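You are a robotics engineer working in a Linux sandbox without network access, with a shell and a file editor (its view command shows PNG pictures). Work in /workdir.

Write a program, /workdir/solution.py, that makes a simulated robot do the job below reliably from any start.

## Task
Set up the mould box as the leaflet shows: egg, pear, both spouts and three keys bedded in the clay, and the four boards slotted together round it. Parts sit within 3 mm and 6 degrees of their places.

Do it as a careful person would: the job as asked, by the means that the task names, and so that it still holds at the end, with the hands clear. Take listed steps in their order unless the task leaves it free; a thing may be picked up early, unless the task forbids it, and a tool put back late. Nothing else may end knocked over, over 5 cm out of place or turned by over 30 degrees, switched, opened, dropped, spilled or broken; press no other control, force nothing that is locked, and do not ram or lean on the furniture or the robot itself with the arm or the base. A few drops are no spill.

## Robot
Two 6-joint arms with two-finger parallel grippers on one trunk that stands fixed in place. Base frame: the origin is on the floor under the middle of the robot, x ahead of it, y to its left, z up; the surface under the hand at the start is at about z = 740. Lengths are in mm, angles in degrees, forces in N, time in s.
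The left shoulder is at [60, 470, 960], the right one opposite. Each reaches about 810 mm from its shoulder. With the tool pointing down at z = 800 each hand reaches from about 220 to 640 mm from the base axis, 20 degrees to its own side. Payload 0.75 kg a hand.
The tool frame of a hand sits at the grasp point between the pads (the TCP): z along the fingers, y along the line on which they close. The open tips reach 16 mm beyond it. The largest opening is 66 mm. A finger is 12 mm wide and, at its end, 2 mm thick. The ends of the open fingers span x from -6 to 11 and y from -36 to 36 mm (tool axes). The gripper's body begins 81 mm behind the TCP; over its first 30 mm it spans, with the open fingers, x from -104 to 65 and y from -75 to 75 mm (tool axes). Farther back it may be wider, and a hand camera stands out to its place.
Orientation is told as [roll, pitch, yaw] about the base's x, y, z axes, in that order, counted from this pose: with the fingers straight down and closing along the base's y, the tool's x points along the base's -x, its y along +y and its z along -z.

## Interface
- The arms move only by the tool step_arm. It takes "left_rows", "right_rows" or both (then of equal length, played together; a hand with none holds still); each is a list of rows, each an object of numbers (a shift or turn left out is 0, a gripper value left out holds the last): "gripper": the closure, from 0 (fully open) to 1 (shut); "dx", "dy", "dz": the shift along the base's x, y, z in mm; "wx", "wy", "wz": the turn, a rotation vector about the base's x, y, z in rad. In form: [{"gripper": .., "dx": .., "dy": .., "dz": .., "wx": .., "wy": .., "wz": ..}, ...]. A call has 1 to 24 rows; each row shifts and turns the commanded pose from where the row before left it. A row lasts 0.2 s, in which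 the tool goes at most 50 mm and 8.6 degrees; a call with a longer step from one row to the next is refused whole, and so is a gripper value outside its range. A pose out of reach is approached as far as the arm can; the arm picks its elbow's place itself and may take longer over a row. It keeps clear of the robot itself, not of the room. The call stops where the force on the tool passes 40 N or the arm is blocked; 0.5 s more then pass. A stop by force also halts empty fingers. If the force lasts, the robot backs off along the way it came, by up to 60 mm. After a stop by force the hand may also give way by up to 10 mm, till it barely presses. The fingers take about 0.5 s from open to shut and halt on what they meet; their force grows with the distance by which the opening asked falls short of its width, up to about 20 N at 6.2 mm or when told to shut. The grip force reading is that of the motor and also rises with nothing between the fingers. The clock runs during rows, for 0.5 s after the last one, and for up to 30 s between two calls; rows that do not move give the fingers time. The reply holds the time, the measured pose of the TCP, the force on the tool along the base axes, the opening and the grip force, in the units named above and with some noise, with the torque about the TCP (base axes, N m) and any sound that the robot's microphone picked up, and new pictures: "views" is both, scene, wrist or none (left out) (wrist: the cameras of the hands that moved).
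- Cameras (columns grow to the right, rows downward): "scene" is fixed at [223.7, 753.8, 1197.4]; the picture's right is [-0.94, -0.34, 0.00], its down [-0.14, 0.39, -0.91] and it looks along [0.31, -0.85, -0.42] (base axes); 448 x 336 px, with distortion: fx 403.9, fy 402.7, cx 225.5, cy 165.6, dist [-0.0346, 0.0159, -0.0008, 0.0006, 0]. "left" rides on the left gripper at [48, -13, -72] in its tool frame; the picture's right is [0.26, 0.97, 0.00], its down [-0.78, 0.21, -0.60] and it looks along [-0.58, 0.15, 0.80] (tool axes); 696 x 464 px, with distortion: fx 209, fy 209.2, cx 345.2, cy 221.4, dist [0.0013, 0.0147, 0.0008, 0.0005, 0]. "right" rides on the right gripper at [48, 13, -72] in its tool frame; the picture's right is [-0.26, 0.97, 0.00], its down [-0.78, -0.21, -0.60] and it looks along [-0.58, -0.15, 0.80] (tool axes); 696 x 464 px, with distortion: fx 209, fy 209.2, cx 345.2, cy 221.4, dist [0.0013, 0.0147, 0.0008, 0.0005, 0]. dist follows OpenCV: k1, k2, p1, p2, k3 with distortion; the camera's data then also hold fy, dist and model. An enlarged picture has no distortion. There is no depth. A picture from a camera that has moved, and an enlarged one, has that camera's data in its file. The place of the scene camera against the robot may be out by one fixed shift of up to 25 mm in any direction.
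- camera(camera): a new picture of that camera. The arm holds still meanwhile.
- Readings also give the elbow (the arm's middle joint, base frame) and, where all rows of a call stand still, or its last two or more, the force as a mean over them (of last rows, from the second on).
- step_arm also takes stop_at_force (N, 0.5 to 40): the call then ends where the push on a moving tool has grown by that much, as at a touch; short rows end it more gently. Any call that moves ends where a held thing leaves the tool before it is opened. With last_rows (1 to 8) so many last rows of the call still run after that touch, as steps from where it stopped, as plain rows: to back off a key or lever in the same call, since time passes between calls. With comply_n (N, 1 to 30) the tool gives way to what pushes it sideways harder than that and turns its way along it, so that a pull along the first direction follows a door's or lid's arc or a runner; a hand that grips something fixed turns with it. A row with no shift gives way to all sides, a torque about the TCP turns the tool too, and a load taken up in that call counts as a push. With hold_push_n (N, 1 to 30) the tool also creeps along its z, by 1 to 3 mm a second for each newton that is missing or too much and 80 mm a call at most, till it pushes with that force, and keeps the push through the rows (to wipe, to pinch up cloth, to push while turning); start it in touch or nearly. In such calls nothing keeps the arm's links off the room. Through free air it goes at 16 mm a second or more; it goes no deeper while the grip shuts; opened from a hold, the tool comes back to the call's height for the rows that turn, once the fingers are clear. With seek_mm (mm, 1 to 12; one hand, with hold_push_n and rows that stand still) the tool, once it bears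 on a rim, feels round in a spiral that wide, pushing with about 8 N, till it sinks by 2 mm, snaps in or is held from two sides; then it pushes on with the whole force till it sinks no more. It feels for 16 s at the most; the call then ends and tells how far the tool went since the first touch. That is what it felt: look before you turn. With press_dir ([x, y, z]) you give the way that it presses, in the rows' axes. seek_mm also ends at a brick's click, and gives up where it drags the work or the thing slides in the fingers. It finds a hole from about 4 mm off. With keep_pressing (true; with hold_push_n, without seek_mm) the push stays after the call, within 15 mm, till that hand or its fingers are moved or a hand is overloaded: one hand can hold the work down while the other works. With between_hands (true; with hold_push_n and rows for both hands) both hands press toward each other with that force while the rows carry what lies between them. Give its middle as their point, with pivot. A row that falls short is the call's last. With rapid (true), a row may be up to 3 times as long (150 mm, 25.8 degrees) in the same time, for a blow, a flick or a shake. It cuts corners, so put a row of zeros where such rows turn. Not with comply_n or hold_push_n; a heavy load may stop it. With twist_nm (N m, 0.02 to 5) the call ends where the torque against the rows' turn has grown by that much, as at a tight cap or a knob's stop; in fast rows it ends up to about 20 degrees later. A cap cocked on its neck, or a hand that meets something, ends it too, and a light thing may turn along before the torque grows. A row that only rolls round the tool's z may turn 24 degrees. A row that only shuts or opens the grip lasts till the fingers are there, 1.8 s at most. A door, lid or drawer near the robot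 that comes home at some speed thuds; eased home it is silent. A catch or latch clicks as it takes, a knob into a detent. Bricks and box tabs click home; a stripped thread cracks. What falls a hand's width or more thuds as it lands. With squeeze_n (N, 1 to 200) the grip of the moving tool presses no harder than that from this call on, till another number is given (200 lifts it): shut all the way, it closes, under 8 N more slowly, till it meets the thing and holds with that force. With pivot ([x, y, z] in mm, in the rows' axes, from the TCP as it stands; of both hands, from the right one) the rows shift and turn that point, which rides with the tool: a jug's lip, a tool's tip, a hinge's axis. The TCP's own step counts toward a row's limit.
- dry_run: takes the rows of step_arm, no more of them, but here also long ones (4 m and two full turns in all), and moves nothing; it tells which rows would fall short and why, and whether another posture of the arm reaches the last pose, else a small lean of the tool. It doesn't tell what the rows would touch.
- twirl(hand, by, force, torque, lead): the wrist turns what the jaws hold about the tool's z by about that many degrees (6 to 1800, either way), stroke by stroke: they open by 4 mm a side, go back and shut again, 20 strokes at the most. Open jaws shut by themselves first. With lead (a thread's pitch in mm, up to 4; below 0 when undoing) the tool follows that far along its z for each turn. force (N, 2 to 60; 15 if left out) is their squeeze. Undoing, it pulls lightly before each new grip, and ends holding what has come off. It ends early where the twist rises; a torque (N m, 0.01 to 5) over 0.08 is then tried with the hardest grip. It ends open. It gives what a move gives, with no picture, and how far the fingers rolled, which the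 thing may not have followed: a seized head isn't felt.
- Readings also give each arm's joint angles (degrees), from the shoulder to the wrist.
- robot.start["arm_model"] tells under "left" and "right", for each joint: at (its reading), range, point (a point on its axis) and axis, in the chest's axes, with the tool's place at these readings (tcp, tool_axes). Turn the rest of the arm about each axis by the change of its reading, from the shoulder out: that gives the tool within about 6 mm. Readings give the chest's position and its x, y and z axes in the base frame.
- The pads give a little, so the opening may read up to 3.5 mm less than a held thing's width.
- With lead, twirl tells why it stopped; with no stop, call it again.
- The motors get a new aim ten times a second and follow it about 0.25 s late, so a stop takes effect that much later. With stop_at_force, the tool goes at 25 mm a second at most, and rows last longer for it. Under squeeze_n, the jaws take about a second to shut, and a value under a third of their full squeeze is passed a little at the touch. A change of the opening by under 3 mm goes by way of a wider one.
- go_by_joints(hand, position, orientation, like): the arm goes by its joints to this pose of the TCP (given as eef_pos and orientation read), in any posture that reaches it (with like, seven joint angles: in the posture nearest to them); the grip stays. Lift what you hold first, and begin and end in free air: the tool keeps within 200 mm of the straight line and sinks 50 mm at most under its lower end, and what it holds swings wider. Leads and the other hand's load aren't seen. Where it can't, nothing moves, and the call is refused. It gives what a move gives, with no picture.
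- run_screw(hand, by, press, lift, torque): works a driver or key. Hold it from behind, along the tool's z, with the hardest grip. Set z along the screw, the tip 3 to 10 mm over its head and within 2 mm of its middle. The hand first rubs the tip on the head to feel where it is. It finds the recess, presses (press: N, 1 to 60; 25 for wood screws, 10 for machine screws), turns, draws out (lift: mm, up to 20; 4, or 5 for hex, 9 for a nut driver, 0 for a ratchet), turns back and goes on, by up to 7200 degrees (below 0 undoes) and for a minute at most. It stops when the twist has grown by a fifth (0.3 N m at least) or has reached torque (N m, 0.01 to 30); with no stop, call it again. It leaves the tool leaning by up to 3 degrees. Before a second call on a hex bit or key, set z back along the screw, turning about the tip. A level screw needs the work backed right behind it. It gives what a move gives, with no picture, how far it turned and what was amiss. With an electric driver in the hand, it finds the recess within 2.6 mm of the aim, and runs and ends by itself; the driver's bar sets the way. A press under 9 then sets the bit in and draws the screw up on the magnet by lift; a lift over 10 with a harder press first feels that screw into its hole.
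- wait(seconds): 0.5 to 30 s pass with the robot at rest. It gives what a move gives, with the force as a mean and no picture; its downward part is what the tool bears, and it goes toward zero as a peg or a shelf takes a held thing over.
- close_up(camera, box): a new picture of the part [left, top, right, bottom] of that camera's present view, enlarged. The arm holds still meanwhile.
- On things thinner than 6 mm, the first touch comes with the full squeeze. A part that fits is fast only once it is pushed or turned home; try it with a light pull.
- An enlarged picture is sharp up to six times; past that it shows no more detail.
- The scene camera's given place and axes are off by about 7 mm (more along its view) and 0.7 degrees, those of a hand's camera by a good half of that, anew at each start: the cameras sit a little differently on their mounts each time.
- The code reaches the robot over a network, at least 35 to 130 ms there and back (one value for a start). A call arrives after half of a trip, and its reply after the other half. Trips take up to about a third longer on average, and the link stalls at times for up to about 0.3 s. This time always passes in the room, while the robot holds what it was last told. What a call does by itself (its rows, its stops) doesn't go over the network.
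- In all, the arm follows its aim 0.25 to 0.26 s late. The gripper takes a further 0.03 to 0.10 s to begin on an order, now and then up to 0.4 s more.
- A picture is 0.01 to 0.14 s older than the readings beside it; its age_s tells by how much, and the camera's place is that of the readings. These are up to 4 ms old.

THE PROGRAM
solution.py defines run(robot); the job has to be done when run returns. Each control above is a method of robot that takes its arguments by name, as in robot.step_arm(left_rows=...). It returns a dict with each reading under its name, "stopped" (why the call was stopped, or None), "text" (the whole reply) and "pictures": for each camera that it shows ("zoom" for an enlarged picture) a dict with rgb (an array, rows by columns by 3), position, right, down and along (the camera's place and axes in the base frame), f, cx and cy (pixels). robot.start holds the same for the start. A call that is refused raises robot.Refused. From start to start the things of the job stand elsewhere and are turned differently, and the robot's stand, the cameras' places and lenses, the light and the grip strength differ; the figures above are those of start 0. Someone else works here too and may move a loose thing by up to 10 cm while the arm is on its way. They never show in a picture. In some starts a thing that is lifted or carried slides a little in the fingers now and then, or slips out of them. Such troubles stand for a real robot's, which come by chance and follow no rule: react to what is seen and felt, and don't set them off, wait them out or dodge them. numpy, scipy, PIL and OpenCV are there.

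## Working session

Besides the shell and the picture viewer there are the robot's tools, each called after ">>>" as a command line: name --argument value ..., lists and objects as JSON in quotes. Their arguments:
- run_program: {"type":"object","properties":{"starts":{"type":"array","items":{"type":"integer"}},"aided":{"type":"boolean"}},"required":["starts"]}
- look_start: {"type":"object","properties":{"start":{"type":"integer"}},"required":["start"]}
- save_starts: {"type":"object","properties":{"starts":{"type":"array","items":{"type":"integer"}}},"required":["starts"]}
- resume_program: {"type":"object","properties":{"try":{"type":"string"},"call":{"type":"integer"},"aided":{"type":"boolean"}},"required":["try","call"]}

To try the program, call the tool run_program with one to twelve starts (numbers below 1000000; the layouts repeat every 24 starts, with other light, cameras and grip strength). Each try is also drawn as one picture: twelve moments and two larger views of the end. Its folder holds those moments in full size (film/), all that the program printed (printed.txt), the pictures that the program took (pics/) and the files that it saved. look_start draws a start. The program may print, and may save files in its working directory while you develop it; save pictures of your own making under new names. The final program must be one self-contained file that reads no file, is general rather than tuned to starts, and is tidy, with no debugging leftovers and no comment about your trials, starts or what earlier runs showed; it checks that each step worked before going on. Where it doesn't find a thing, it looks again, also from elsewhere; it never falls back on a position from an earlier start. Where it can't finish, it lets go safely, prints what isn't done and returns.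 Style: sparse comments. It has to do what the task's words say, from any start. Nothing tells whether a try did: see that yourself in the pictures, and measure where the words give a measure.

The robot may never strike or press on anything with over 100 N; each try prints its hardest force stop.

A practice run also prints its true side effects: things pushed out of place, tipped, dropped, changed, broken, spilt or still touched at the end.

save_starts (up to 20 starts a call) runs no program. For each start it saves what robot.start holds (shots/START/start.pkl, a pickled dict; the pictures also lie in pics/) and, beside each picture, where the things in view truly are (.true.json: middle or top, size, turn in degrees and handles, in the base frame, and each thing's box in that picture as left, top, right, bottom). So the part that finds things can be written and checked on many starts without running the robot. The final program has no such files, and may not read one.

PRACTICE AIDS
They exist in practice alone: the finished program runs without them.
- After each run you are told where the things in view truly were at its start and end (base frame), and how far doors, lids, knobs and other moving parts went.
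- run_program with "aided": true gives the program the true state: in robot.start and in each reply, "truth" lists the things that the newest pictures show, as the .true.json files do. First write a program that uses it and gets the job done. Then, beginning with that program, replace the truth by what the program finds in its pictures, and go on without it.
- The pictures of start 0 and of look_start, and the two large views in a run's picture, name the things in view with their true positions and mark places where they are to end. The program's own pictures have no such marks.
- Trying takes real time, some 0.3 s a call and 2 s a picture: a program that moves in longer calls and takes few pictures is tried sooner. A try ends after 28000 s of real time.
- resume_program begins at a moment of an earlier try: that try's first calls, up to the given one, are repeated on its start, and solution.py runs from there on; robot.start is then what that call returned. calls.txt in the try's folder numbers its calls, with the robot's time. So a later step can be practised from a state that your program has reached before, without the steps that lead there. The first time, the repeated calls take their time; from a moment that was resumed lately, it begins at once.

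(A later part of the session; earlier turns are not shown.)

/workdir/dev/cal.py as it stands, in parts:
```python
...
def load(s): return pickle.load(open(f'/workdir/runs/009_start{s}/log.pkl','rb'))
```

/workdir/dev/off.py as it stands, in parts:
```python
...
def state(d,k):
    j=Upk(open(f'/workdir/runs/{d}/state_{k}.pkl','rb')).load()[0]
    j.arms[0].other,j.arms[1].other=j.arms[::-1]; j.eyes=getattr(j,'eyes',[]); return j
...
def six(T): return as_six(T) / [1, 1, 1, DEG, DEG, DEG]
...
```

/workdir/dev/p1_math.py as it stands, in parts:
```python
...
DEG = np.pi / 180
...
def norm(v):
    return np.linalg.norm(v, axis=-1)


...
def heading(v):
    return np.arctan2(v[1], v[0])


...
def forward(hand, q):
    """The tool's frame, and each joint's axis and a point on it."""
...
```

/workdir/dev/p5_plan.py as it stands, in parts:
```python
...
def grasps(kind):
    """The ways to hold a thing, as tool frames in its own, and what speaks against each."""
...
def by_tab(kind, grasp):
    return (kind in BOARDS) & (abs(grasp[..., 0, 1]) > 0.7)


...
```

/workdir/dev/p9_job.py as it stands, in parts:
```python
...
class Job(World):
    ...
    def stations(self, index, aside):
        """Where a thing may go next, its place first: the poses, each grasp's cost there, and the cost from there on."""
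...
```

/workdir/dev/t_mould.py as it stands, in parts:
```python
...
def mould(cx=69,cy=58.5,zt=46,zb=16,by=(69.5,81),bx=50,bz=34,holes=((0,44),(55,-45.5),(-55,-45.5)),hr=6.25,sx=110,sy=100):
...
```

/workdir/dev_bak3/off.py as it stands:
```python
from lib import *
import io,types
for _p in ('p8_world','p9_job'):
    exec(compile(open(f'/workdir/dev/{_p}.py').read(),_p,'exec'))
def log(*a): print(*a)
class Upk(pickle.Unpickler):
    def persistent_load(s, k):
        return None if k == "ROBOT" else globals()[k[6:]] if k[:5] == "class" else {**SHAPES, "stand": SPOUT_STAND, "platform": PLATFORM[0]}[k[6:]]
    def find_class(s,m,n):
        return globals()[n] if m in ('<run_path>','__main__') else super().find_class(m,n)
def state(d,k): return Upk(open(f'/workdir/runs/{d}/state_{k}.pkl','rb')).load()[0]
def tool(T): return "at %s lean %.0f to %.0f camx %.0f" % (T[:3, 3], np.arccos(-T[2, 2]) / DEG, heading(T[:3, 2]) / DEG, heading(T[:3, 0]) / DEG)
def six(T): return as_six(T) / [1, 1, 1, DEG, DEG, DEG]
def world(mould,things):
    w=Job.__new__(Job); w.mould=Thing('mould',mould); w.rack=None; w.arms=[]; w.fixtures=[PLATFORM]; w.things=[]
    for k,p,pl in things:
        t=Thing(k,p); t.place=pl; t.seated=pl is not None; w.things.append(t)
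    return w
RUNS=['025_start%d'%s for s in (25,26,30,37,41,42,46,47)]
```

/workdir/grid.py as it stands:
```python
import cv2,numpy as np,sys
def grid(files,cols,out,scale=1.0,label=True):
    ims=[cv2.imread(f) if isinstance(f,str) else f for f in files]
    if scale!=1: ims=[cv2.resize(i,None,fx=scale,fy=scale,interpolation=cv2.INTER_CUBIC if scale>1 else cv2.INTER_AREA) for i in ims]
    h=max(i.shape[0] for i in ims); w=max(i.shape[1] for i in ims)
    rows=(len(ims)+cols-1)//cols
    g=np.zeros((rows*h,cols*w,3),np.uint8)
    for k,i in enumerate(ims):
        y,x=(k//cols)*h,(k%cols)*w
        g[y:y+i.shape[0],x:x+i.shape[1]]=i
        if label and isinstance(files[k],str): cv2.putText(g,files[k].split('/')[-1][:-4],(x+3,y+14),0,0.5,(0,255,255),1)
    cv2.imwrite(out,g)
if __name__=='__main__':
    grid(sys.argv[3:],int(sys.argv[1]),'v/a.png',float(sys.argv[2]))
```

```bash
cd /workdir; cat dev/p6_arm.py; cat dev/off.py
```

```text
# --------------------------------------------------------------------- an arm

# How far each soft joint trails its command, and how far it gives to each newton metre.
STICK = np.array([0.25, 0.75, 0.42, 0.1, 0.1, 0.28]) * DEG
GIVE = np.array([0, 0.12, 0.2, 0.3, 0.45, 0]) * DEG


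def droop(hand, q):
    T, axes, points = forward(hand, q)
    weights = ((1, 7.8, 0.3 * points[1] + 0.7 * points[2]), (2, 7.4, (points[2] + points[4]) / 2), (4, 9.8, apply(T, -110 * Z)))
    return GIVE * sum((np.arange(6) <= last) * (np.cross(axes, points - at) @ Z) * weight / 1000 for last, weight, at in weights)


def camera_frame(data):
    u, _, v = np.linalg.svd(np.c_[data["right"], data["down"], data["along"]])
    return frame(data["position"], u @ v)


def stride(A, B, shift, turn):
    return max(norm(B[:3, 3] - A[:3, 3]) / shift, norm(rotvec(A[:3, :3].T @ B[:3, :3])) / turn)


def enlarge(robot, camera, pose, point, radius):
    """An enlarged picture of a ball of this radius."""
    data = robot.start["pictures"][camera]
    size, p = np.array(data["rgb"].shape[1::-1]), apply(inv(pose), point)
    half = np.clip(data["f"] * radius * norm(p) / max(p[2], 1)**2, size[1] / 12, size[1] / 2) * size / size[1]
    middle = np.clip(p[:2] / max(p[2], 1) * data["f"] + [data["cx"], data["cy"]], half, size - half)
    return robot.close_up(camera=camera, box=np.round(np.r_[middle - half, middle + half]).astype(int).tolist())["pictures"]["zoom"]


class View(Picture):
    """A picture from a hand's camera, placed by that arm's calibration."""

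    def __init__(self, arm, data):
        super().__init__(data, None, arm.cast)
        self.arm, self.gap, self.q = arm, round(arm.gap), arm.q
        self.refresh()

    def refresh(self):
        self.tool = self.arm.frame_at(self.q)
        self.pose, self.blockers = self.tool @ self.arm.mount, [(fingers(self.gap), self.tool)]


class Arm:
    """Joint values are as the motors read them; frames are where the tool truly is."""

    def __init__(self, robot, hand):
        self.robot, self.hand, self.other = robot, hand, None
        self.offsets, self.extra, self.trim, self.way = np.zeros(6), np.eye(4), np.zeros(6), np.zeros(6)
        self.held, self.grasp, self.taken, self.closure, self.samples, self.watching = None, None, None, 0.0, 0, None
        self.read(robot.start)
        self.lose_track()
        data = robot.start["pictures"][hand]
        self.mount = inv(forward(hand, self.q)[0]) @ camera_frame(data)
        self.cast = colour_cast(data["rgb"])

    def read(self, reply):
        R = Rotation.from_euler("xyz", reply[self.hand + "_orientation"], degrees=True).as_matrix() @ hand_axes(0)
        self.q = inverse(self.hand, frame(reply[self.hand + "_eef_pos"], R))[0]
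        self.gap, self.angles = reply[self.hand + "_finger_gap"], reply[self.hand + "_joint angles"]
        self.force = np.array(reply[self.hand + "_ft_force"]); self.moment = np.array(reply[self.hand + "_moment"]); self.detail = 0
        if self.held:
            self.held.pose = self.pose @ inv(self.grasp)

    def lose_track(self):
        self.goal, self.unsure = self.q, True
        self.aim = self.command(self.q)

    def frame_at(self, q):
        return forward(self.hand, q + self.offsets)[0] @ self.extra

    def joints(self, T):
        q, span = inverse(self.hand, T @ inv(self.extra))
        if span > LONGEST + 5 or (q < JOINT_LOW - 4 * DEG).any() or (q > JOINT_HIGH + 4 * DEG).any():
            raise Trouble(f"a pose is out of the {self.hand} arm's reach")
        return q - self.offsets

    @property
    def pose(self):
        return self.frame_at(self.q)

    @property
    def target(self):
        return self.frame_at(self.goal)

    @property
    def joint_points(self):
        """Elbow, wrist and grasp point."""
        return np.r_[forward(self.hand, self.q + self.offsets)[2][[2, 4]], [self.pose[:3, 3]]]

    @property
    def limbs(self):
        elbow, wrist, _ = self.joint_points
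        forearm = frame(elbow, turn_onto(Z, wrist - elbow))
        return [(FOREARM_SHAPE, forearm), (HOUSING_SHAPE, self.pose), (fingers(round(self.gap)), self.pose)]

    def command(self, q):
        return forward(self.hand, q - droop(self.hand, q) + self.way * STICK + self.trim)[0]

    def send(self, rows, **options):
        for i in range(0, len(rows), 24):
            reply = self.robot.step_arm(**{self.hand + "_rows": rows[i:i + 24]}, **options)
            self.read(reply)
            self.other.read(reply)
            if reply["stopped"]:
                self.lose_track()
                raise Trouble(f"the {self.hand} arm stopped: {reply['stopped']}")

    def follow(self, path, hold=1, gap=None):
        """One row for each set of joints, with the joints' lag made up for."""
        rows = []
        for q in path:
            self.way = np.clip(self.way + (q - self.goal) / (0.1 * STICK), -1, 1)
            aim = self.command(q)
            count = int(stride(self.aim, aim, 48, 8.3 * DEG)) + 1
            step = np.r_[aim[:3, 3] - self.aim[:3, 3], rotvec(aim[:3, :3] @ self.aim[:3, :3].T)] / count
            rows += [dict(zip(("dx", "dy", "dz", "wx", "wy", "wz"), step.tolist())) for _ in range(count)]
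            self.goal, self.aim = q, aim
        if gap is not None:
            rows[0]["gripper"] = self.closure = float(np.clip(1 - gap / OPEN, 0, 1))
        self.send(rows + [{"dx": 0.0}] * hold)

    def grip(self, gap, steps=1):
        closure = float(np.clip(1 - gap / OPEN, 0, 1))
        self.send([{"gripper": c} for c in np.linspace(self.closure, closure, steps + 1)[1:].tolist()])
        self.closure = closure

    def straight(self, *frames, step=8.0):
        path, start = [], self.target
        for end in frames:
            count = int(stride(start, end, step, step / 300)) + 1
            path += [self.joints(blend(start, end, (i + 1) / count)) for i in range(count)]
            start = end
        return path

    def move(self, *frames, step=8.0, **options):
        self.follow(self.straight(*frames, step=step), **options)

    def arrive(self, T, onward, tolerance=1.0, tries=3):
        """Come to T with each joint already going the way that leads on by `onward`; repeat till it is met."""
        goal = self.joints(T)
        ahead = goal - self.joints(shifted(T, -unit(onward)))
        way = np.where(abs(ahead) > 0.004 * STICK, np.sign(ahead), np.where(self.way < 0, -1, 1))
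        start = goal - way * np.maximum(abs(ahead) * 8, 0.6 * STICK + 0.15 * DEG)
        for _ in range(tries):
            self.follow([(self.goal + start) / 2, start, start, *np.linspace(start, goal, 5)[1:]])
            miss = self.pose[:3, 3] - T[:3, 3]
            along = miss @ unit(onward)
            if norm(miss) > 11:
                raise Trouble(f"something is in the {self.hand} hand's way")
            if norm(miss - along * unit(onward)) < tolerance and abs(along) < 2 * tolerance \
                    and stride(self.pose, T, np.inf, 0.8 * DEG) < tolerance:
                return True
            self.learn()
        return False

    def learn(self, most=2 * DEG):
        """Each move ends a little off at random, so the misses are averaged."""
        self.samples += 1
        self.trim = np.clip(self.trim + max(1.4 / (self.samples + 1), 0.35) * (self.goal - self.q), -most, most)

    def slide(self, T, dip=0):
        """Go to T against a load, making up for what the arm gives; a pull lifts the hand by about `dip`."""
        start, self.unsure = self.target, True
        self.trim = self.trim + self.joints(lifted(start, -dip)) - self.goal
        count = int(stride(start, T, 12, 1)) + 1
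        for i in [*range(1, count + 1), count]:
            self.move(blend(start, T, i / count), step=3)
            if norm(self.pose[:3, 3] - self.target[:3, 3]) > 42:
                raise Trouble("something is in the way")
            self.learn(4.5 * DEG)

    def raised(self, q, height):
        T = lifted(self.frame_at(q), height)
        wrist = apply(T, -HAND * Z) - SHOULDER[self.hand]
        found = inverse(self.hand, shifted(T, -unit(wrist) * max(norm(wrist) - LONGEST + 6, 0)) @ inv(self.extra))[0] - self.offsets
        if found[4] > 12 * DEG and abs(found - q)[[3, 5]].max() < 35 * DEG and abs(found[5]) < JOINT_HIGH[5] + 3 * DEG:
            return found
        return q - height / 500 * np.eye(6)[1]

    def travel(self, T, bodies, gap=None):
        """Go to T by the lowest way that keeps the hand and its load off the bodies."""
        goal = self.joints(T)
        points = np.r_[HOUSING_POINTS, finger_points(round(max(self.gap, gap or 0)))]
        if self.held:
            shape = self.held.shape
            load = shape.edges[::6, :3] if self.held.kind in BOARDS else shape.tips[::3]
            points = np.r_[points, with_margin(apply(inv(self.grasp), load), 0)]
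        best = None
        for up, down in sorted(itertools.product((0, 35, 70, 110, 160), repeat=2), key=sum):
            stops = [self.goal, self.raised(self.goal, up), self.raised(goal, down), goal]
            legs = [np.linspace(a, b, count, endpoint=False) for a, b, count in zip(stops, stops[1:], (5, 30, 5))]
            path = np.concatenate(legs + [[goal]])
            frames = np.array([self.frame_at(q) for q in path])
            length = np.r_[0, np.cumsum([stride(a, b, 1, 0.25 * DEG) + 1e-6 for a, b in zip(frames, frames[1:])])]
            room = clearance(frames, points, bodies)
            wanted = np.minimum(25, np.minimum(room[0] - 2 + 0.15 * length, room[-1] - 2 + 0.15 * (length[-1] - length)))
            if best is None or (room - wanted).min() > best[0]:
                best = (room - wanted).min(), path, length
            if best[0] >= 0:
                break
        if best[0] < -12:
            raise Trouble(f"no clear way for the {self.hand} hand")
        _, path, length = best
        count = int(length[-1] / 27) + 3
        t = np.arange(1, count + 1) / count
        marks = length[-1] * (t - 0.07 * np.sin(2 * np.pi * t))
        self.trim, self.samples, self.watching = np.zeros(6), 0, None
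        self.follow(np.array([np.interp(marks, length, column) for column in path.T]).T, gap=gap)
        if room[-1] > 15 and (self.unsure or stride(self.pose, self.target, 8, 1.6 * DEG) > 1):
            self.synchronise()
        self.learn()

    def synchronise(self):
        """Rows only tell changes; this makes the commanded pose known again."""
        euler = Rotation.from_matrix(self.aim[:3, :3] @ hand_axes(0)).as_euler("xyz", degrees=True)
        try:
            self.read(self.robot.go_by_joints(hand=self.hand, position=self.aim[:3, 3].tolist(),
                                              orientation=euler.tolist(), like=list(self.angles)))
            self.unsure = False
        except self.robot.Refused:
            pass

    def look(self):
        return View(self, self.robot.camera(camera=self.hand)["pictures"][self.hand])

    def look_at(self, point, radius):
        return View(self, enlarge(self.robot, self.hand, self.pose @ self.mount, point, radius))
from lib import *
import io,types
def hunted(*a): pass
for _p in ('p8_world','p9_job'):
    exec(compile(open(f'/workdir/dev/{_p}.py').read(),_p,'exec'))
def log(*a): print(*a)
def overlay(*a): pass
class Upk(pickle.Unpickler):
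    def persistent_load(s, k):
        return None if k == "ROBOT" else globals()[k[6:]] if k[:5] == "class" else {**SHAPES, "rest": MODEL_REST, "block": KEY_BLOCK, "stand": solid(((0,1),(0,1),(0,1))), "platform": PLATFORM[0]}[k[6:]]
    def find_class(s,m,n):
        return globals()[n] if m in ('<run_path>','__main__') else super().find_class(m,n)
def state(d,k):
    j=Upk(open(f'/workdir/runs/{d}/state_{k}.pkl','rb')).load()[0]
    j.arms[0].other,j.arms[1].other=j.arms[::-1]; j.eyes=getattr(j,'eyes',[]); return j
def tool(T): return "at %s lean %.0f to %.0f camx %.0f" % (T[:3, 3], np.arccos(-T[2, 2]) / DEG, heading(T[:3, 2]) / DEG, heading(T[:3, 0]) / DEG)
def six(T): return as_six(T) / [1, 1, 1, DEG, DEG, DEG]
def world(mould,things):
    w=Job.__new__(Job); w.mould=Thing('mould',mould); w.rack=None; w.arms=[]; w.fixtures=[PLATFORM]; w.things=[]
    for k,p,pl in things:
        t=Thing(k,p); t.place=pl; t.seated=pl is not None; w.things.append(t)
    return w
RUNS=['025_start%d'%s for s in (25,26,30,37,41,42,46,47)]
```

```bash
cd /workdir/dev; cat > t_chain.py <<'E'
from off import *
import sys
np.set_printoptions(precision=1, suppress=True, linewidth=220)
for d in sys.argv[1:]:
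    j=state(d,10)
    print(d,'mould',six(j.mould.pose),'rack',six(j.rack.pose))
    poses,table,onward=j.stations(10,True)
    G,c=grasps('short'); n=len(G)
    fin=np.flatnonzero(table[0]<60)
    print('final ok',[(('L','R')[i//n], G[i%n][:3,3].round().tolist(), round(float(np.degrees(np.arctan2(G[i%n][0,2],-G[i%n][2,2])))), round(float(table[0][i]),1)) for i in fin[np.argsort(table[0][fin])][:8]], len(fin))
    for p,t,o in zip(poses,table,onward):
        print(p[:3,3],'stand' if p[2,2]>.9 else 'flat',round(heading(p[:3,0])/DEG),'n',np.isfinite(t[:n]).sum(),np.isfinite(t[n:]).sum(),'tab',np.isfinite(t[np.tile(by_tab('short',G),2)]).sum(),'onward',round(o,1))
E
python3 t_chain.py 041_start165 041_start166 041_start162
```

```text
041_start165 mould [437.3  20.6 740.    0.    0.  178.2] rack [ 487.5  255.   740.    -0.    -0.  -117.9]
final ok [('L', [11.0, 0.0, 32.0], -35, 1.8), ('L', [-11.0, 0.0, 32.0], 35, 1.8), ('L', [-18.0, 0.0, 32.0], 35, 2.0), ('L', [18.0, 0.0, 32.0], -35, 2.0), ('L', [-4.0, 0.0, 32.0], 35, 2.5), ('L', [4.0, 0.0, 32.0], -35, 2.5), ('L', [-17.0, 0.0, 33.0], 28, 2.8), ('L', [17.0, 0.0, 33.0], -28, 2.8)] 122
[510.5  18.3 798. ] stand -92 n 78 44 tab 0 onward 0.0
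[ 330. -108.  780.] stand 0 n 4 235 tab 3 onward 9.3
[ 398. -172.  780.] stand 0 n 0 264 tab 13 onward 9.3
[446. 152. 780.] stand 0 n 251 0 tab 3 onward 7.8
[ 306. -148.  780.] stand 30 n 0 188 tab 12 onward 13.6
[ 382. -168.  780.] stand 30 n 3 178 tab 15 onward 13.6
[314. 356. 780.] stand 30 n 277 0 tab 8 onward 7.8
[258.   0. 780.] stand 60 n 176 61 tab 5 onward 9.7
[ 358. -192.  780.] stand 60 n 0 195 tab 9 onward 13.6
[266. 244. 780.] stand 60 n 274 0 tab 5 onward 7.8
[298.   0. 780.] stand 90 n 234 252 tab 0 onward 8.6
[ 350. -216.  780.] stand 90 n 12 280 tab 11 onward 9.3
[282. 220. 780.] stand 90 n 270 54 tab 2 onward 7.8
[270. -28. 780.] stand 120 n 76 264 tab 3 onward 9.3
[ 306. -220.  780.] stand 120 n 20 265 tab 4 onward 9.3
[258. 216. 780.] stand 120 n 87 0 tab 7 onward 12.1
[278. -76. 780.] stand 150 n 54 263 tab 0 onward 9.3
[ 418. -148.  780.] stand 150 n 26 263 tab 3 onward 9.3
[458. 188. 780.] stand 150 n 152 0 tab 4 onward 11.6
[266.    0.  744.5] flat 90 n 1 1 tab 2 onward inf
[ 314.  -224.   744.5] flat 90 n 0 12 tab 12 onward inf
[250.  220.  744.5] flat 90 n 3 0 tab 3 onward inf
[266.    0.  744.5] flat -90 n 2 2 tab 4 onward inf
[ 314.  -224.   744.5] flat -90 n 0 18 tab 18 onward 41.5
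[250.  220.  744.5] flat -90 n 8 0 tab 8 onward inf
041_start166 mould [422.   25.8 740.    0.    0.  163.1] rack [405.6 265.6 740.   -0.   -0.  -97.1]
final ok [('R', [-11.0, 0.0, 32.0], 35, 1.0), ('R', [11.0, 0.0, 32.0], -35, 1.0), ('R', [10.0, 0.0, 33.0], -28, 1.1), ('R', [-10.0, 0.0, 33.0], 28, 1.1), ('R', [17.0, 0.0, 33.0], -28, 1.2), ('R', [-17.0, 0.0, 33.0], 28, 1.2), ('R', [4.0, 0.0, 32.0], -35, 1.4), ('R', [-4.0, 0.0, 32.0], 35, 1.4)] 142
[492.1   4.5 798. ] stand -107 n 36 106 tab 0 onward 0.0
[294. -96. 780.] stand 0 n 18 216 tab 7 onward 7.0
[ 386. -156.  780.] stand 0 n 2 255 tab 14 onward 6.7
[346. 192. 780.] stand 0 n 233 2 tab 10 onward 11.0
[ 282. -132.  780.] stand 30 n 0 176 tab 4 onward 8.2
[ 374. -168.  780.] stand 30 n 1 187 tab 12 onward 8.2
[550. 188. 780.] stand 30 n 170 0 tab 8 onward 13.2
[ 274. -152.  780.] stand 60 n 16 126 tab 14 onward 8.2
[ 358. -200.  780.] stand 60 n 0 205 tab 9 onward 7.6
[530. 220. 780.] stand 60 n 268 0 tab 0 onward 10.3
[262. -20. 780.] stand 90 n 252 252 tab 0 onward 7.9
[ 350. -200.  780.] stand 90 n 19 275 tab 6 onward 6.7
[286. 220. 780.] stand 90 n 271 35 tab 3 onward 10.2
[ 290. -104.  780.] stand 120 n 80 272 tab 3 onward 6.7
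[ 310. -192.  780.] stand 120 n 52 264 tab 3 onward 6.7
[274. 236. 780.] stand 120 n 115 0 tab 5 onward 13.4
[314. -84. 780.] stand 150 n 74 261 tab 0 onward 6.7
[ 446. -152.  780.] stand 150 n 10 248 tab 4 onward 6.7
[282. 224. 780.] stand 150 n 205 0 tab 3 onward 12.4
[ 238.  -164.   744.5] flat 90 n 0 3 tab 3 onward inf
[ 314.  -204.   744.5] flat 90 n 0 12 tab 12 onward inf
[562.  244.  744.5] flat 90 n 4 0 tab 4 onward inf
[ 238.  -164.   744.5] flat -90 n 0 13 tab 13 onward 40.2
[ 314.  -204.   744.5] flat -90 n 0 17 tab 17 onward 38.9
[562.  244.  744.5] flat -90 n 3 0 tab 3 onward inf
041_start162 mould [ 394.1   52.5  740.    -0.    -0.  -179.1] rack [ 521.4  316.2  740.    -0.    -0.  -108.3]
final ok [('L', [8.0, 0.0, 34.0], -21, 0.4), ('L', [-8.0, 0.0, 34.0], 21, 0.4), ('L', [-7.0, 0.0, 35.0], 14, 0.5), ('L', [7.0, 0.0, 35.0], -14, 0.5), ('L', [10.0, 0.0, 33.0], -28, 0.6), ('L', [-10.0, 0.0, 33.0], 28, 0.6), ('L', [-3.0, 0.0, 36.0], 21, 0.7), ('L', [3.0, 0.0, 36.0], -21, 0.7)] 244
[467.3  53.7 798. ] stand -89 n 194 50 tab 0 onward 0.0
[330. -76. 780.] stand 0 n 68 235 tab 7 onward 9.5
[ 322. -220.  780.] stand 0 n 0 276 tab 14 onward 8.8
[318. 344. 780.] stand 0 n 272 0 tab 12 onward 5.7
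[ 330. -120.  780.] stand 30 n 0 193 tab 11 onward 11.5
[ 334. -220.  780.] stand 30 n 1 204 tab 12 onward 8.9
[334. 320. 780.] stand 30 n 278 0 tab 11 onward 5.7
[ 330. -152.  780.] stand 60 n 2 143 tab 11 onward 11.5
[ 366. -220.  780.] stand 60 n 0 246 tab 12 onward 9.2
[334. 268. 780.] stand 60 n 270 0 tab 1 onward 5.7
[254.   0. 780.] stand 90 n 0 0 tab 0 onward inf
[ 398. -220.  780.] stand 90 n 3 281 tab 12 onward 8.8
[334. 268. 780.] stand 90 n 272 0 tab 3 onward 5.7
[258. -52. 780.] stand 120 n 24 263 tab 0 onward 8.8
[ 362. -220.  780.] stand 120 n 26 276 tab 7 onward 8.8
[306. 256. 780.] stand 120 n 189 0 tab 8 onward 5.7
[282. -76. 780.] stand 150 n 54 263 tab 0 onward 6.5
[ 334. -212.  780.] stand 150 n 0 266 tab 5 onward 8.8
[286. 224. 780.] stand 150 n 158 0 tab 0 onward 5.7
[ 398.  -388.   744.5] flat 0 n 0 21 tab 21 onward 39.9
[ 330.  -196.   744.5] flat 90 n 0 16 tab 16 onward inf
[ 374.  -220.   744.5] flat 90 n 0 22 tab 22 onward 41.0
[302.  300.  744.5] flat 90 n 8 0 tab 8 onward inf
[ 398.  -388.   744.5] flat 180 n 0 28 tab 28 onward 39.9
[ 330.  -196.   744.5] flat -90 n 0 18 tab 18 onward 41.4
[ 374.  -220.   744.5] flat -90 n 0 18 tab 18 onward 47.8
[302.  300.  744.5] flat -90 n 8 0 tab 8 onward 39.2
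```

```bash
cd /workdir; ./L 041_start162 "." 845 880 230 | grep -v "^... *[0-9]* mould\|prop" | head -40; echo;  ./L 041_start166 "." 720 731 230 | grep -v "^... *[0-9]* mould\|prop"; ls runs/041_start162/pics | tail -22; tail -30 runs/041_start162/calls.txt | cut -c1-200
```

```text
848 1525 === plan 10 short left cost 35.04 27 at [373.7 223.6 755.6] lean 50 to 0 camx 180
850 1530 refit support 0.92 623.94
850 1530 refit short [359. 301.8 746.3]
853 1536 arrive True [-0.3 -2.8 1.1] [-0.6 -1.4 0.7] way [ 1. 1. -1. 1. -1. -1.] trim [-0.12, -0.37, -0.1, -0.23, -0.17, 0.34]
855 1540 TROUBLE the short is not in the hand
862 1551 hunt first short
865 1554 hunt short 2 0.94 1742.67 [357. 310.7 747.8] y [-0.0, -0.01, -1.0] z [-1.0, 0.0, 0.0] truth [[365.0, 309.0, 744.0], 90), [326.0, 47.0, 798.0], 1)]
865 1554 === plan 10 short left cost 32.95 27 at [367.8 234.4 757.4] lean 40 to -1 camx 0
869 1575 refit support 0.95 543.99
869 1575 refit short [355. 313.1 746. ]
871 1578 TROUBLE something is in the left hand's way
873 1581 === plan 10 short left cost 36.71 27 at [368.2 236.8 757.5] lean 50 to -0 camx -180
877 1593 refit support 0.87 410.67
877 1593 refit short [352.7 314.9 745.5]
879 1596 TROUBLE something is in the left hand's way

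722 1287 hunt short 2 0.88 1658.14 [556.9 242. 745.2] y [0.01, -0.0, -1.0] z [1.0, 0.01, 0.01] truth [[351.0, 47.0, 798.0], 0), [557.0, 242.0, 744.0], 90)]
722 1287 === plan 10 short left cost 97.03 23 at [538. 165.5 759.1] lean 1 to -6 camx -180
725 1303 refit support 0.68 693.76
725 1303 refit short [556.9 241.2 746.2]
727 1307 arrive True [-0.9 0.2 -1.3] way [ 1. 1. 1. -1. -1. 1.] trim [0.12, -0.06, 0.22, -0.16, -0.07, 0.2]
729 1311 TROUBLE the short is not in the hand
888_zoom.json
888_zoom.png
890_left.json
890_left.png
897_left.json
897_left.png
901_left.json
901_left.png
912_left.json
912_left.png
923_left.json
923_left.png
924_zoom.json
924_zoom.png
926_left.json
926_left.png
927_zoom.json
927_zoom.png
932_left.json
932_left.png
940_left.json
940_left.png
850 1530.5 s camera
851 1532.0 s step_arm
852 1534.2 s step_arm
853 1536.3 s step_arm
854 1538.5 s step_arm
855 1539.9 s step_arm
856 1540.9 s step_arm
857 1543.3 s step_arm
858 1548.8 s step_arm
859 1549.9 s step_arm
860 1550.7 s go_by_joints
861 1550.8 s camera
862 1551.7 s close_up
863 1554.0 s step_arm
864 1554.1 s camera
865 1555.8 s close_up
866 1566.1 s step_arm
867 1571.5 s step_arm
868 1574.6 s step_arm
869 1574.6 s camera
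870 1575.5 s step_arm
871 1577.7 s step_arm
872 1578.6 s step_arm
873 1581.0 s step_arm
874 1588.5 s step_arm
875 1592.3 s step_arm
876 1593.1 s step_arm
877 1593.1 s camera
878 1594.6 s step_arm
879 1596.3 s step_arm
```

```bash
cd /workdir; cat pics.py; for c in 850 869 877; do python3 pics.py 041_start162 $c; done; python3 pics.py 041_start166 725; ls runs/041_start162/ | grep -E "o8[4-7]"; tail -15 runs/041_start162/printed.txt | cut -c1-300
```

```text
import sys,os
def pics(d):
    calls=[int(l.split()[0]) for l in open(f'/workdir/runs/{d}/calls.txt') if l.split()[3] in('camera','close_up')]
    fs=sorted(f for f in os.listdir(f'/workdir/runs/{d}/pics') if f.endswith('png') and not f.startswith('000'))
    assert len(fs)==len(calls),(len(fs),len(calls))
    return {c:f'/workdir/runs/{d}/pics/{f}' for c,f in zip(calls,fs)}
if __name__=='__main__':
    p=pics(sys.argv[1]); print(' '.join(p[int(c)] for c in sys.argv[2:]))
/workdir/runs/041_start162/pics/912_left.png
/workdir/runs/041_start162/pics/932_left.png
/workdir/runs/041_start162/pics/940_left.png
/workdir/runs/041_start166/pics/785_left.png
o861_prop0.jpg
o864_prop0.jpg
o865_hunt0.jpg
o865_hunt1.jpg
Trying again: injected
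Trying again: injected
Trying again: injected
Trying again: no hand can take the short
Trying again: no hand can take the short
Trying again: no hand can take the short
Trying again: the short can't be put down as it is held
Trying again: injected
Trying again: a short was not found
Trying again: the short can't be put down as it is held
Trying again: the short is not in the hand
Trying again: something is in the left hand's way
Trying again: something is in the left hand's way
enough: something is in the left hand's way
879 1596.3 263 cpu 201 MB 336
```

```bash
cd /workdir; R=runs/041_start162/pics; python3 grid.py 2 1.0 $R/912_left.png $R/932_left.png $R/940_left.png runs/041_start166/pics/785_left.png
```

```text
(no output)
```

View /workdir/v/a.png

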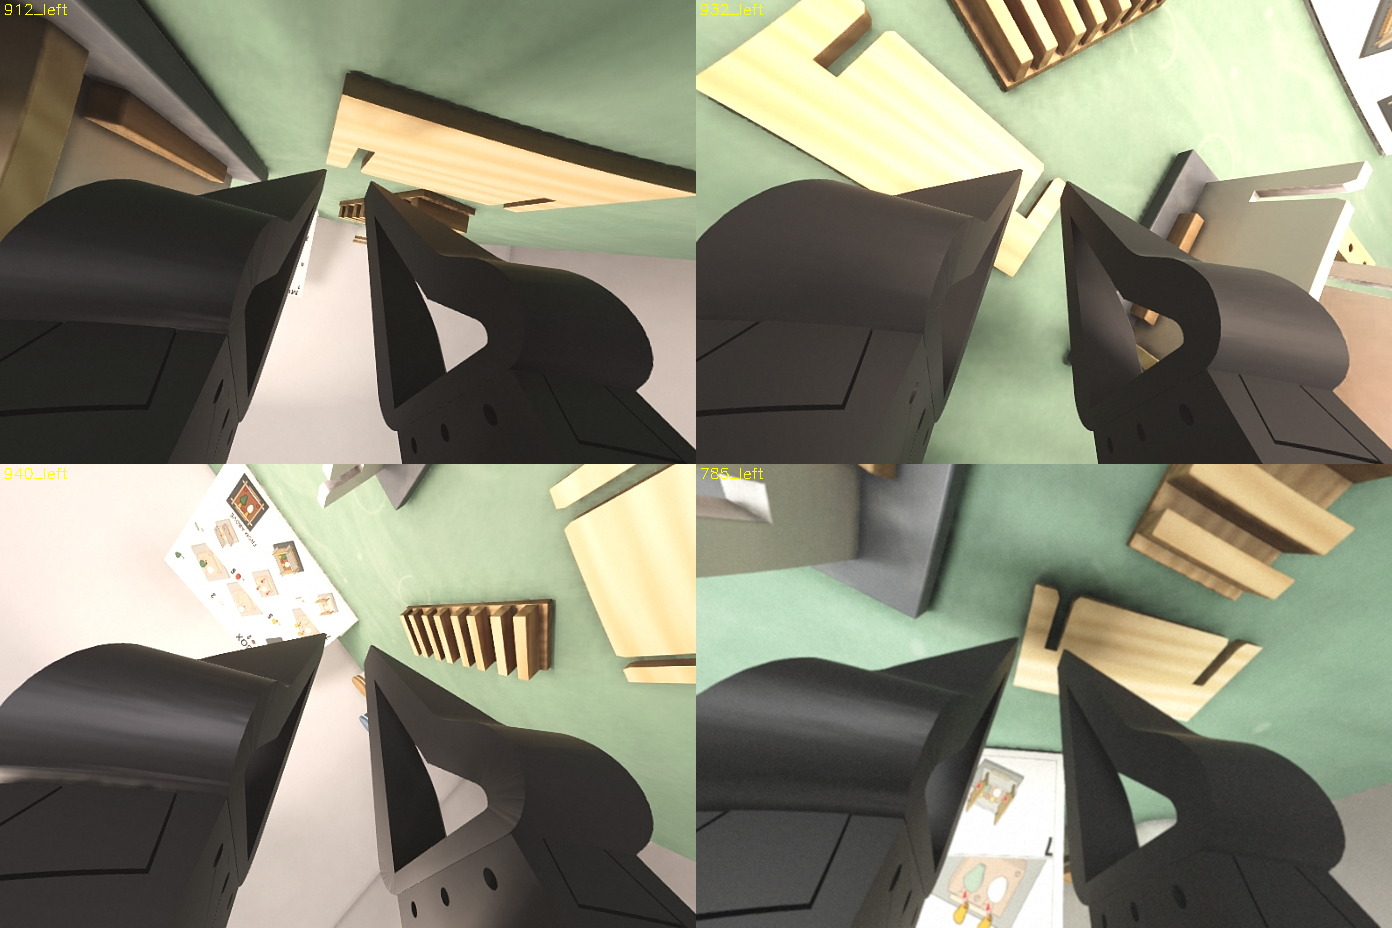

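```bash
cd /workdir/dev; grep -n "HAND\b\|SHOULDER =\|FOREARM" p1_math.py | head; cat > t_wrist.py <<'E'
from off import *
import glob,sys
np.set_printoptions(precision=0, suppress=True, linewidth=220)
rows=[]
for d in sorted(glob.glob('/workdir/runs/0[34]*_start*')):
    try: M=pickle.load(open(d+'/moves.pkl','rb'))
    except Exception as e: continue
    for m in M:
        n,hand,aim,q,goal=m[:5]
        T,_,P=forward(hand,goal); Tq=forward(hand,q)[0]
        w=P[4]; dist=np.hypot(max(w[0]-175,0),max(w[2]-890,0))
        rows.append((dist,d[-12:],n,hand,w,P[2],norm(T[:3,3]-Tq[:3,3]),forward(hand,q)[2][4],np.degrees(goal),m[7] if len(m)>7 else None))
rows.sort(key=lambda r:r[0])
seen=set()
k=0
for r in rows:
    key=(r[1],r[2]//6)
    if key in seen: continue
    seen.add(key); k+=1
    print('%.0f'%r[0],r[1],r[2],r[3],'wrist',r[4],'elbow',r[5],'miss %.0f'%r[6],'got',r[7],'q',r[8],r[9])
    if k>28: break
E
python3 t_wrist.py
```

```text
109:SHOULDER = {"left": np.array([60.0, 470, 960]), "right": np.array([60.0, -470, 960])}
111:FOREARM, HAND = 300.0, 199.5
119:    links = (0 * Z, UPPER_ARM, FOREARM * Z, 0 * Z, 0 * Z, HAND * Z)
131:    w = T[..., :3, 3] - HAND * R[..., 2] - SHOULDER[hand]
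135:        np.clip((upper**2 + span**2 - FOREARM**2) / (2 * upper * span), -1, 1))
136:    q2 = crank + np.arccos(np.clip((span**2 - upper**2 - FOREARM**2) / (2 * upper * FOREARM), -1, 1))
14 041_start162 852 left wrist [185. 218. 900.] elbow [ 150.  289. 1189.] miss 3 got [184. 216. 900.] q [ -64.   30.  135.  107.   41. -160.] [-1.  2.  4.]
16 041_start162 879 left wrist [183. 233. 904.] elbow [ 150.  296. 1195.] miss 156 got [ 213.  268. 1031.] q [ -63.   28.  138.  109.   40. -161.] [-2.  2.  0.]
17 041_start162 851 left wrist [176. 218. 907.] elbow [ 142.  293. 1196.] miss 2 got [176. 217. 907.] q [ -65.   28.  136.  104.   41. -158.] [-2.  2.  2.]
53 /030_start30 482 left wrist [210. 137. 929.] elbow [ 145.  280. 1184.] miss 1 got [211. 136. 930.] q [-66.  32. 117.  99.  48.  33.] [ 2. -4. -3.]
53 041_start162 871 left wrist [210. 232. 930.] elbow [ 153.  322. 1211.] miss 34 got [217. 235. 957.] q [-58.  24. 136.  99.  29.  34.] [-2.  1.  2.]
55 040_start153 340 right wrist [212.   7. 931.] elbow [ 140. -219. 1115.] miss 4 got [213.   6. 928.] q [ 72.  48.  80. -72.  50. -60.] [ 2.  5. -2.]
56 033_start107 224 left wrist [207. -25. 936.] elbow [ 137.  212. 1106.] miss 17 got [210. -33. 957.] q [-73.  50.  74.  47.  63.  59.] [ 2. -6. -3.]
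59 /030_start30 449 left wrist [217. -11. 932.] elbow [ 142.  217. 1112.] miss 1 got [216. -11. 930.] q [-72.  49.  78.  62.  36. -61.] [-2.  4.  2.]
59 /031_start34 113 left wrist [212.   6. 936.] elbow [ 140.  226. 1127.] miss 2 got [211.   6. 935.] q [-72.  46.  84.  50.  45. -89.] [-1.  4.  2.]
60 /030_start30 450 left wrist [224. -14. 923.] elbow [ 147.  214. 1102.] miss 1 got [223. -13. 922.] q [-71.  51.  76.  62.  35. -60.] [-1.  4.  2.]
64 040_start154 112 left wrist [219.  31. 936.] elbow [ 144.  238. 1141.] miss 2 got [218.  33. 936.] q [-70.  43.  90.  55.  35. -95.] [-1.  4.  2.]
65 s/030_start3 573 right wrist [ 207. -171.  946.] elbow [ 141. -307. 1206.] miss 2 got [ 208. -170.  944.] q [ 64.  25. 125. -69.  48. 139.] [1. 2. 2.]
65 s/030_start3 569 right wrist [ 212. -129.  944.] elbow [ 142. -286. 1190.] miss 2 got [ 212. -129.  942.] q [ 66.  30. 115. -57.  58. 139.] [1. 1. 1.]
65 033_start106 128 left wrist [220.  30. 937.] elbow [ 145.  238. 1140.] miss 1 got [221.  31. 937.] q [-70.  43.  90.  53.  35. -94.] [-1.  3.  3.]
69 038_start142 220 left wrist [232. -35. 929.] elbow [ 150.  207. 1087.] miss 1 got [231. -36. 929.] q [ -71.   54.   68.   36.   92. -137.] [-0. -1.  2.]
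69 041_start162 868 left wrist [194. 232. 957.] elbow [ 132.  342. 1228.] miss 35 got [216. 235. 966.] q [-61.  17. 138.  90.  29.  42.] [0. 0. 1.]
72 035_start117 511 left wrist [195. -40. 959.] elbow [ 129.  211. 1108.] miss 12 got [188. -36. 967.] q [-75.  50.  70.  62.  37.  92.] [-2.  5.  0.]
73 035_start117 558 left wrist [230.  79. 939.] elbow [ 151.  261. 1164.] miss 1 got [230.  79. 939.] q [-67.  37. 102.  59.  63.  46.] [ 1. -1.  2.]
75 038_start142 222 left wrist [250.  -9. 901.] elbow [ 163.  211. 1086.] miss 1 got [249.  -9. 901.] q [ -68.   54.   74.   37.   85. -139.] [0. 0. 1.]
77 035_start117 555 left wrist [210.  68. 959.] elbow [ 137.  264. 1173.] miss 2 got [209.  68. 957.] q [-70.  35. 101.  56.  67.  47.] [-0. -1.  2.]
77 035_start117 503 left wrist [220. -57. 953.] elbow [ 142.  202. 1083.] miss 3 got [221. -57. 955.] q [-73.  55.  61.  49.  39. -74.] [-0.  1.  2.]
81 037_start127 77 right wrist [205. -58. 965.] elbow [ 133. -262. 1172.] miss 43 got [245. -74. 964.] q [ 71.  35.  99. -20.  41.  -6.] [10.  1. -1.]
83 /031_start34 115 left wrist [212.   6. 965.] elbow [ 136.  236. 1142.] miss 1 got [212.   6. 964.] q [-72.  42.  84.  48.  47. -86.] [ 1. -4. -4.]
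85 035_start117 518 left wrist [222. -58. 960.] elbow [ 142.  203. 1085.] miss 2 got [223. -56. 961.] q [-73.  55.  60.  46.  40. -72.] [-3.  7.  1.]
85 033_start106 125 left wrist [198.  38. 972.] elbow [ 128.  255. 1167.] miss 1 got [198.  38. 971.] q [-72.  36.  94.  51.  38. -93.] [-0.  2.  1.]
87 038_start149 295 right wrist [236.  29. 951.] elbow [ 150. -215. 1103.] miss 3 got [236.  29. 948.] q [ 71.  51.  70. -60.  53. -77.] [ 4.  7. -3.]
87 /030_start30 479 left wrist [261. 132. 896.] elbow [ 182.  266. 1152.] miss 7 got [260. 130. 900.] q [-59.  40. 109. 106.  44.  33.] [-10.  11.  14.]
87 040_start154 114 left wrist [219.  32. 966.] elbow [ 140.  250. 1157.] miss 3 got [219.  32. 963.] q [-70.  39.  91.  51.  37. -90.] [ 0. -4. -3.]
88 035_start117 508 left wrist [176. -32. 978.] elbow [ 118.  221. 1129.] miss 4 got [175. -35. 976.] q [-77.  45.  75.  62.  38.  90.] [-0. -1.  1.]
```

```bash
cd /workdir; for d in runs/03[0-8]_* runs/040_*; do if grep -q "TROUBLE" $d/log.txt 2>/dev/null && ! grep -q INJECT $d/log.txt; then echo "== $(basename $d): $(tail -2 $d/printed.txt | head -1 | cut -c1-60)"; awk '/=== plan/{k=$6" "$5} /TROUBLE/{ $3=""; print "   ["k"]", substr($0,1,110)}' $d/log.txt | head -6; fi; done 2>/dev/null | head -150; ls -d runs/03[0-8]_* runs/040_* | wc -l
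```

```text
== 031_start28: DONE []
   [short 10] 475 831  the short has moved
== 031_start34: DONE []
   [key 5] 348 576  the key has moved
   [short 10] 620 1009  the short doesn't show in the hand
== 031_start35: enough: a long was not found
   [key 4] 251 462  the key has moved
   [key 4] 257 477  the key has moved
   [long 7] 413 741  the long is not where it was
   [long 7] 509 1002  a long was not found
   [long 7] 595 1244  a long was not found
== 031_start43: enough: no hand can reach the key's place
   [short 10] 493 817  no hand can reach the key's place
   [short 10] 493 817  no hand can reach the key's place
   [short 10] 493 817  no hand can reach the key's place
   [short 10] 493 817  no hand can reach the key's place
   [short 10] 493 817  no hand can reach the key's place
   [short 10] 493 817  no hand can reach the key's place
== 031_start45: enough: no hand can reach the short's place
   [short 9] 453 780  no hand can reach the short's place
   [short 9] 453 780  no hand can reach the short's place
   [short 9] 453 780  no hand can reach the short's place
   [short 9] 453 780  no hand can reach the short's place
   [short 9] 453 780  no hand can reach the short's place
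   [short 9] 453 780  no hand can reach the short's place
== 031_start48: enough: the pear is not where it was
   [pear 1] 120 244  the right arm stopped: stopped in row 24 (right hand): the held thing left the tool; the commanded po
   [pear 1] 131 270  the pear has moved
   [pear 1] 137 287  the pear is not where it was
   [pear 1] 149 318  the pear has moved
   [pear 1] 155 336  the pear has moved
   [pear 1] 166 356  the pear can't be put down as it is held
== 031_start53: DONE []
   [spout 2] 151 280  the right arm stopped: stopped in row 4 (right hand): the held thing left the tool; the commanded pos
== 033_start103: DONE []
   [short 10] 522 1039  the short doesn't show in the hand
== 033_start104: DONE []
   [short 10] 584 1128  the rack doesn't show clearly
== 033_start106: enough: no hand can take the key
   [key 4] 258 554  the key is not where it was
   [key 5] 334 702  no hand can take the key
   [key 5] 343 725  no hand can take the key
   [key 5] 350 744  no hand can take the key
   [key 5] 357 766  no hand can take the key
   [key 5] 364 790  no hand can take the key
== 033_start107: enough: the long doesn't go into its place
   [key 4] 224 460  something is in the left hand's way
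   [long 7] 361 724  the mould doesn't show clearly
   [long 7] 515 1060  the long doesn't go into its place
   [long 7] 614 1253  the long doesn't go into its place
   [long 7] 717 1458  the long doesn't go into its place
   [long 7] 824 1673  the long doesn't go into its place
== 033_start96: DONE []
   [short 10] 503 1038  the short doesn't show in the hand
   [short 10] 516 1072  the short has moved
== 033_start97: DONE []
   [short 10] 525 1041  the short doesn't show in the hand
   [short 10] 538 1070  the short has moved
   [short 10] 547 1088  the short can't be put down as it is held
== 033_start99: enough: the long doesn't go into its place
   [key 5] 336 686  a pose is out of the right arm's reach
   [long 7] 487 966  the long doesn't go into its place
   [long 7] 588 1164  the long doesn't go into its place
   [long 7] 685 1346  the long doesn't go into its place
   [long 7] 780 1521  the long doesn't go into its place
   [long 7] 881 1710  the long doesn't go into its place
== 034_start106: DONE []
   [] 355 748  no hand can take the key
   [long 8] 481 935  the long has moved
== 035_start108: DONE []
   [long 8] 352 572  a pose is out of the left arm's reach
   [short 9] 507 860  the short doesn't go into its place
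   [short 9] 641 1106  the short doesn't go into its place
   [short 9] 751 1291  the short doesn't go into its place
== 035_start110: DONE []
   [long 8] 390 637  no clear way for the left hand
== 035_start113: DONE []
   [pear 1] 122 236  a pose is out of the right arm's reach
== 035_start114: DONE []
   [egg 0] 71 145  a pose is out of the right arm's reach
   [key 5] 250 419  the key is not where it was
== 035_start117: DONE []
   [long 8] 396 641  the left arm stopped: stopped in row 15 (left hand): the held thing left the tool; the commanded pose
   [short 10] 511 868  something is in the left hand's way
   [short 10] 538 928  something is in the left hand's way
== 035_start99: DONE []
   [long 7] 358 619  a pose is out of the left arm's reach
   [long 7] 376 648  a pose is out of the left arm's reach
   [long 7] 416 735  something is in the left hand's way
   [long 7] 446 816  a pose is out of the left arm's reach
   [long 7] 464 853  a pose is out of the left arm's reach
== 037_start118: DONE []
   [] 73 144  the right arm stopped: stopped in row 4 (right hand): the arm was blocked (hand on something outside);
   [key 5] 271 434  no hand can take the key
   [short 9] 441 730  the short doesn't go into its place
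== 037_start123: DONE []
   [egg 0] 109 211  no hand can take the pear
   [key 5] 265 469  the key is not where it was
== 037_start127: DONE []
   [] 77 156  something is in the way
== 037_start129: DONE []
   [key 5] 264 445  no hand can take the key
== 037_start131: DONE []
   [key 5] 285 465  no hand can take the key
== 037_start139: DONE []
   [] 74 146  the right arm stopped: stopped in row 3 (right hand): the arm was blocked (hand on something outside);
   [short 9] 487 864  the short has moved
   [short 10] 528 943  the short has moved
== 038_start142: enough: a short was not found
   [spout 3] 194 337  the spout has moved
   [short 10] 481 860  the left arm stopped: stopped in row 8 (left hand): the held thing left the tool; the commanded pose 
   [short 10] 529 976  a short was not found
   [short 10] 563 1060  a short was not found
== 038_start143: DONE []
   [egg 0] 57 111  the egg has moved
   [key 4] 246 420  the key is not where it was
== 038_start148: DONE []
   [key 5] 250 440  the key has moved
== 038_start149: DONE []
   [long 7] 376 630  the long doesn't go into its place
   [short 10] 623 1088  the left arm stopped: stopped in row 10 (left hand): the held thing left the tool; the commanded pos
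== 040_start151: DONE []
   [long 7] 301 480  the right arm stopped: stopped in row 9 (right hand): the held thing left the tool; the commanded pos
== 040_start153: DONE []
   [key 5] 270 464  the key is not in the hand
== 040_start155: DONE []
   [key 5] 280 462  no hand can take the key
== 040_start157: DONE []
   [long 7] 387 648  something is in the right hand's way
71
```

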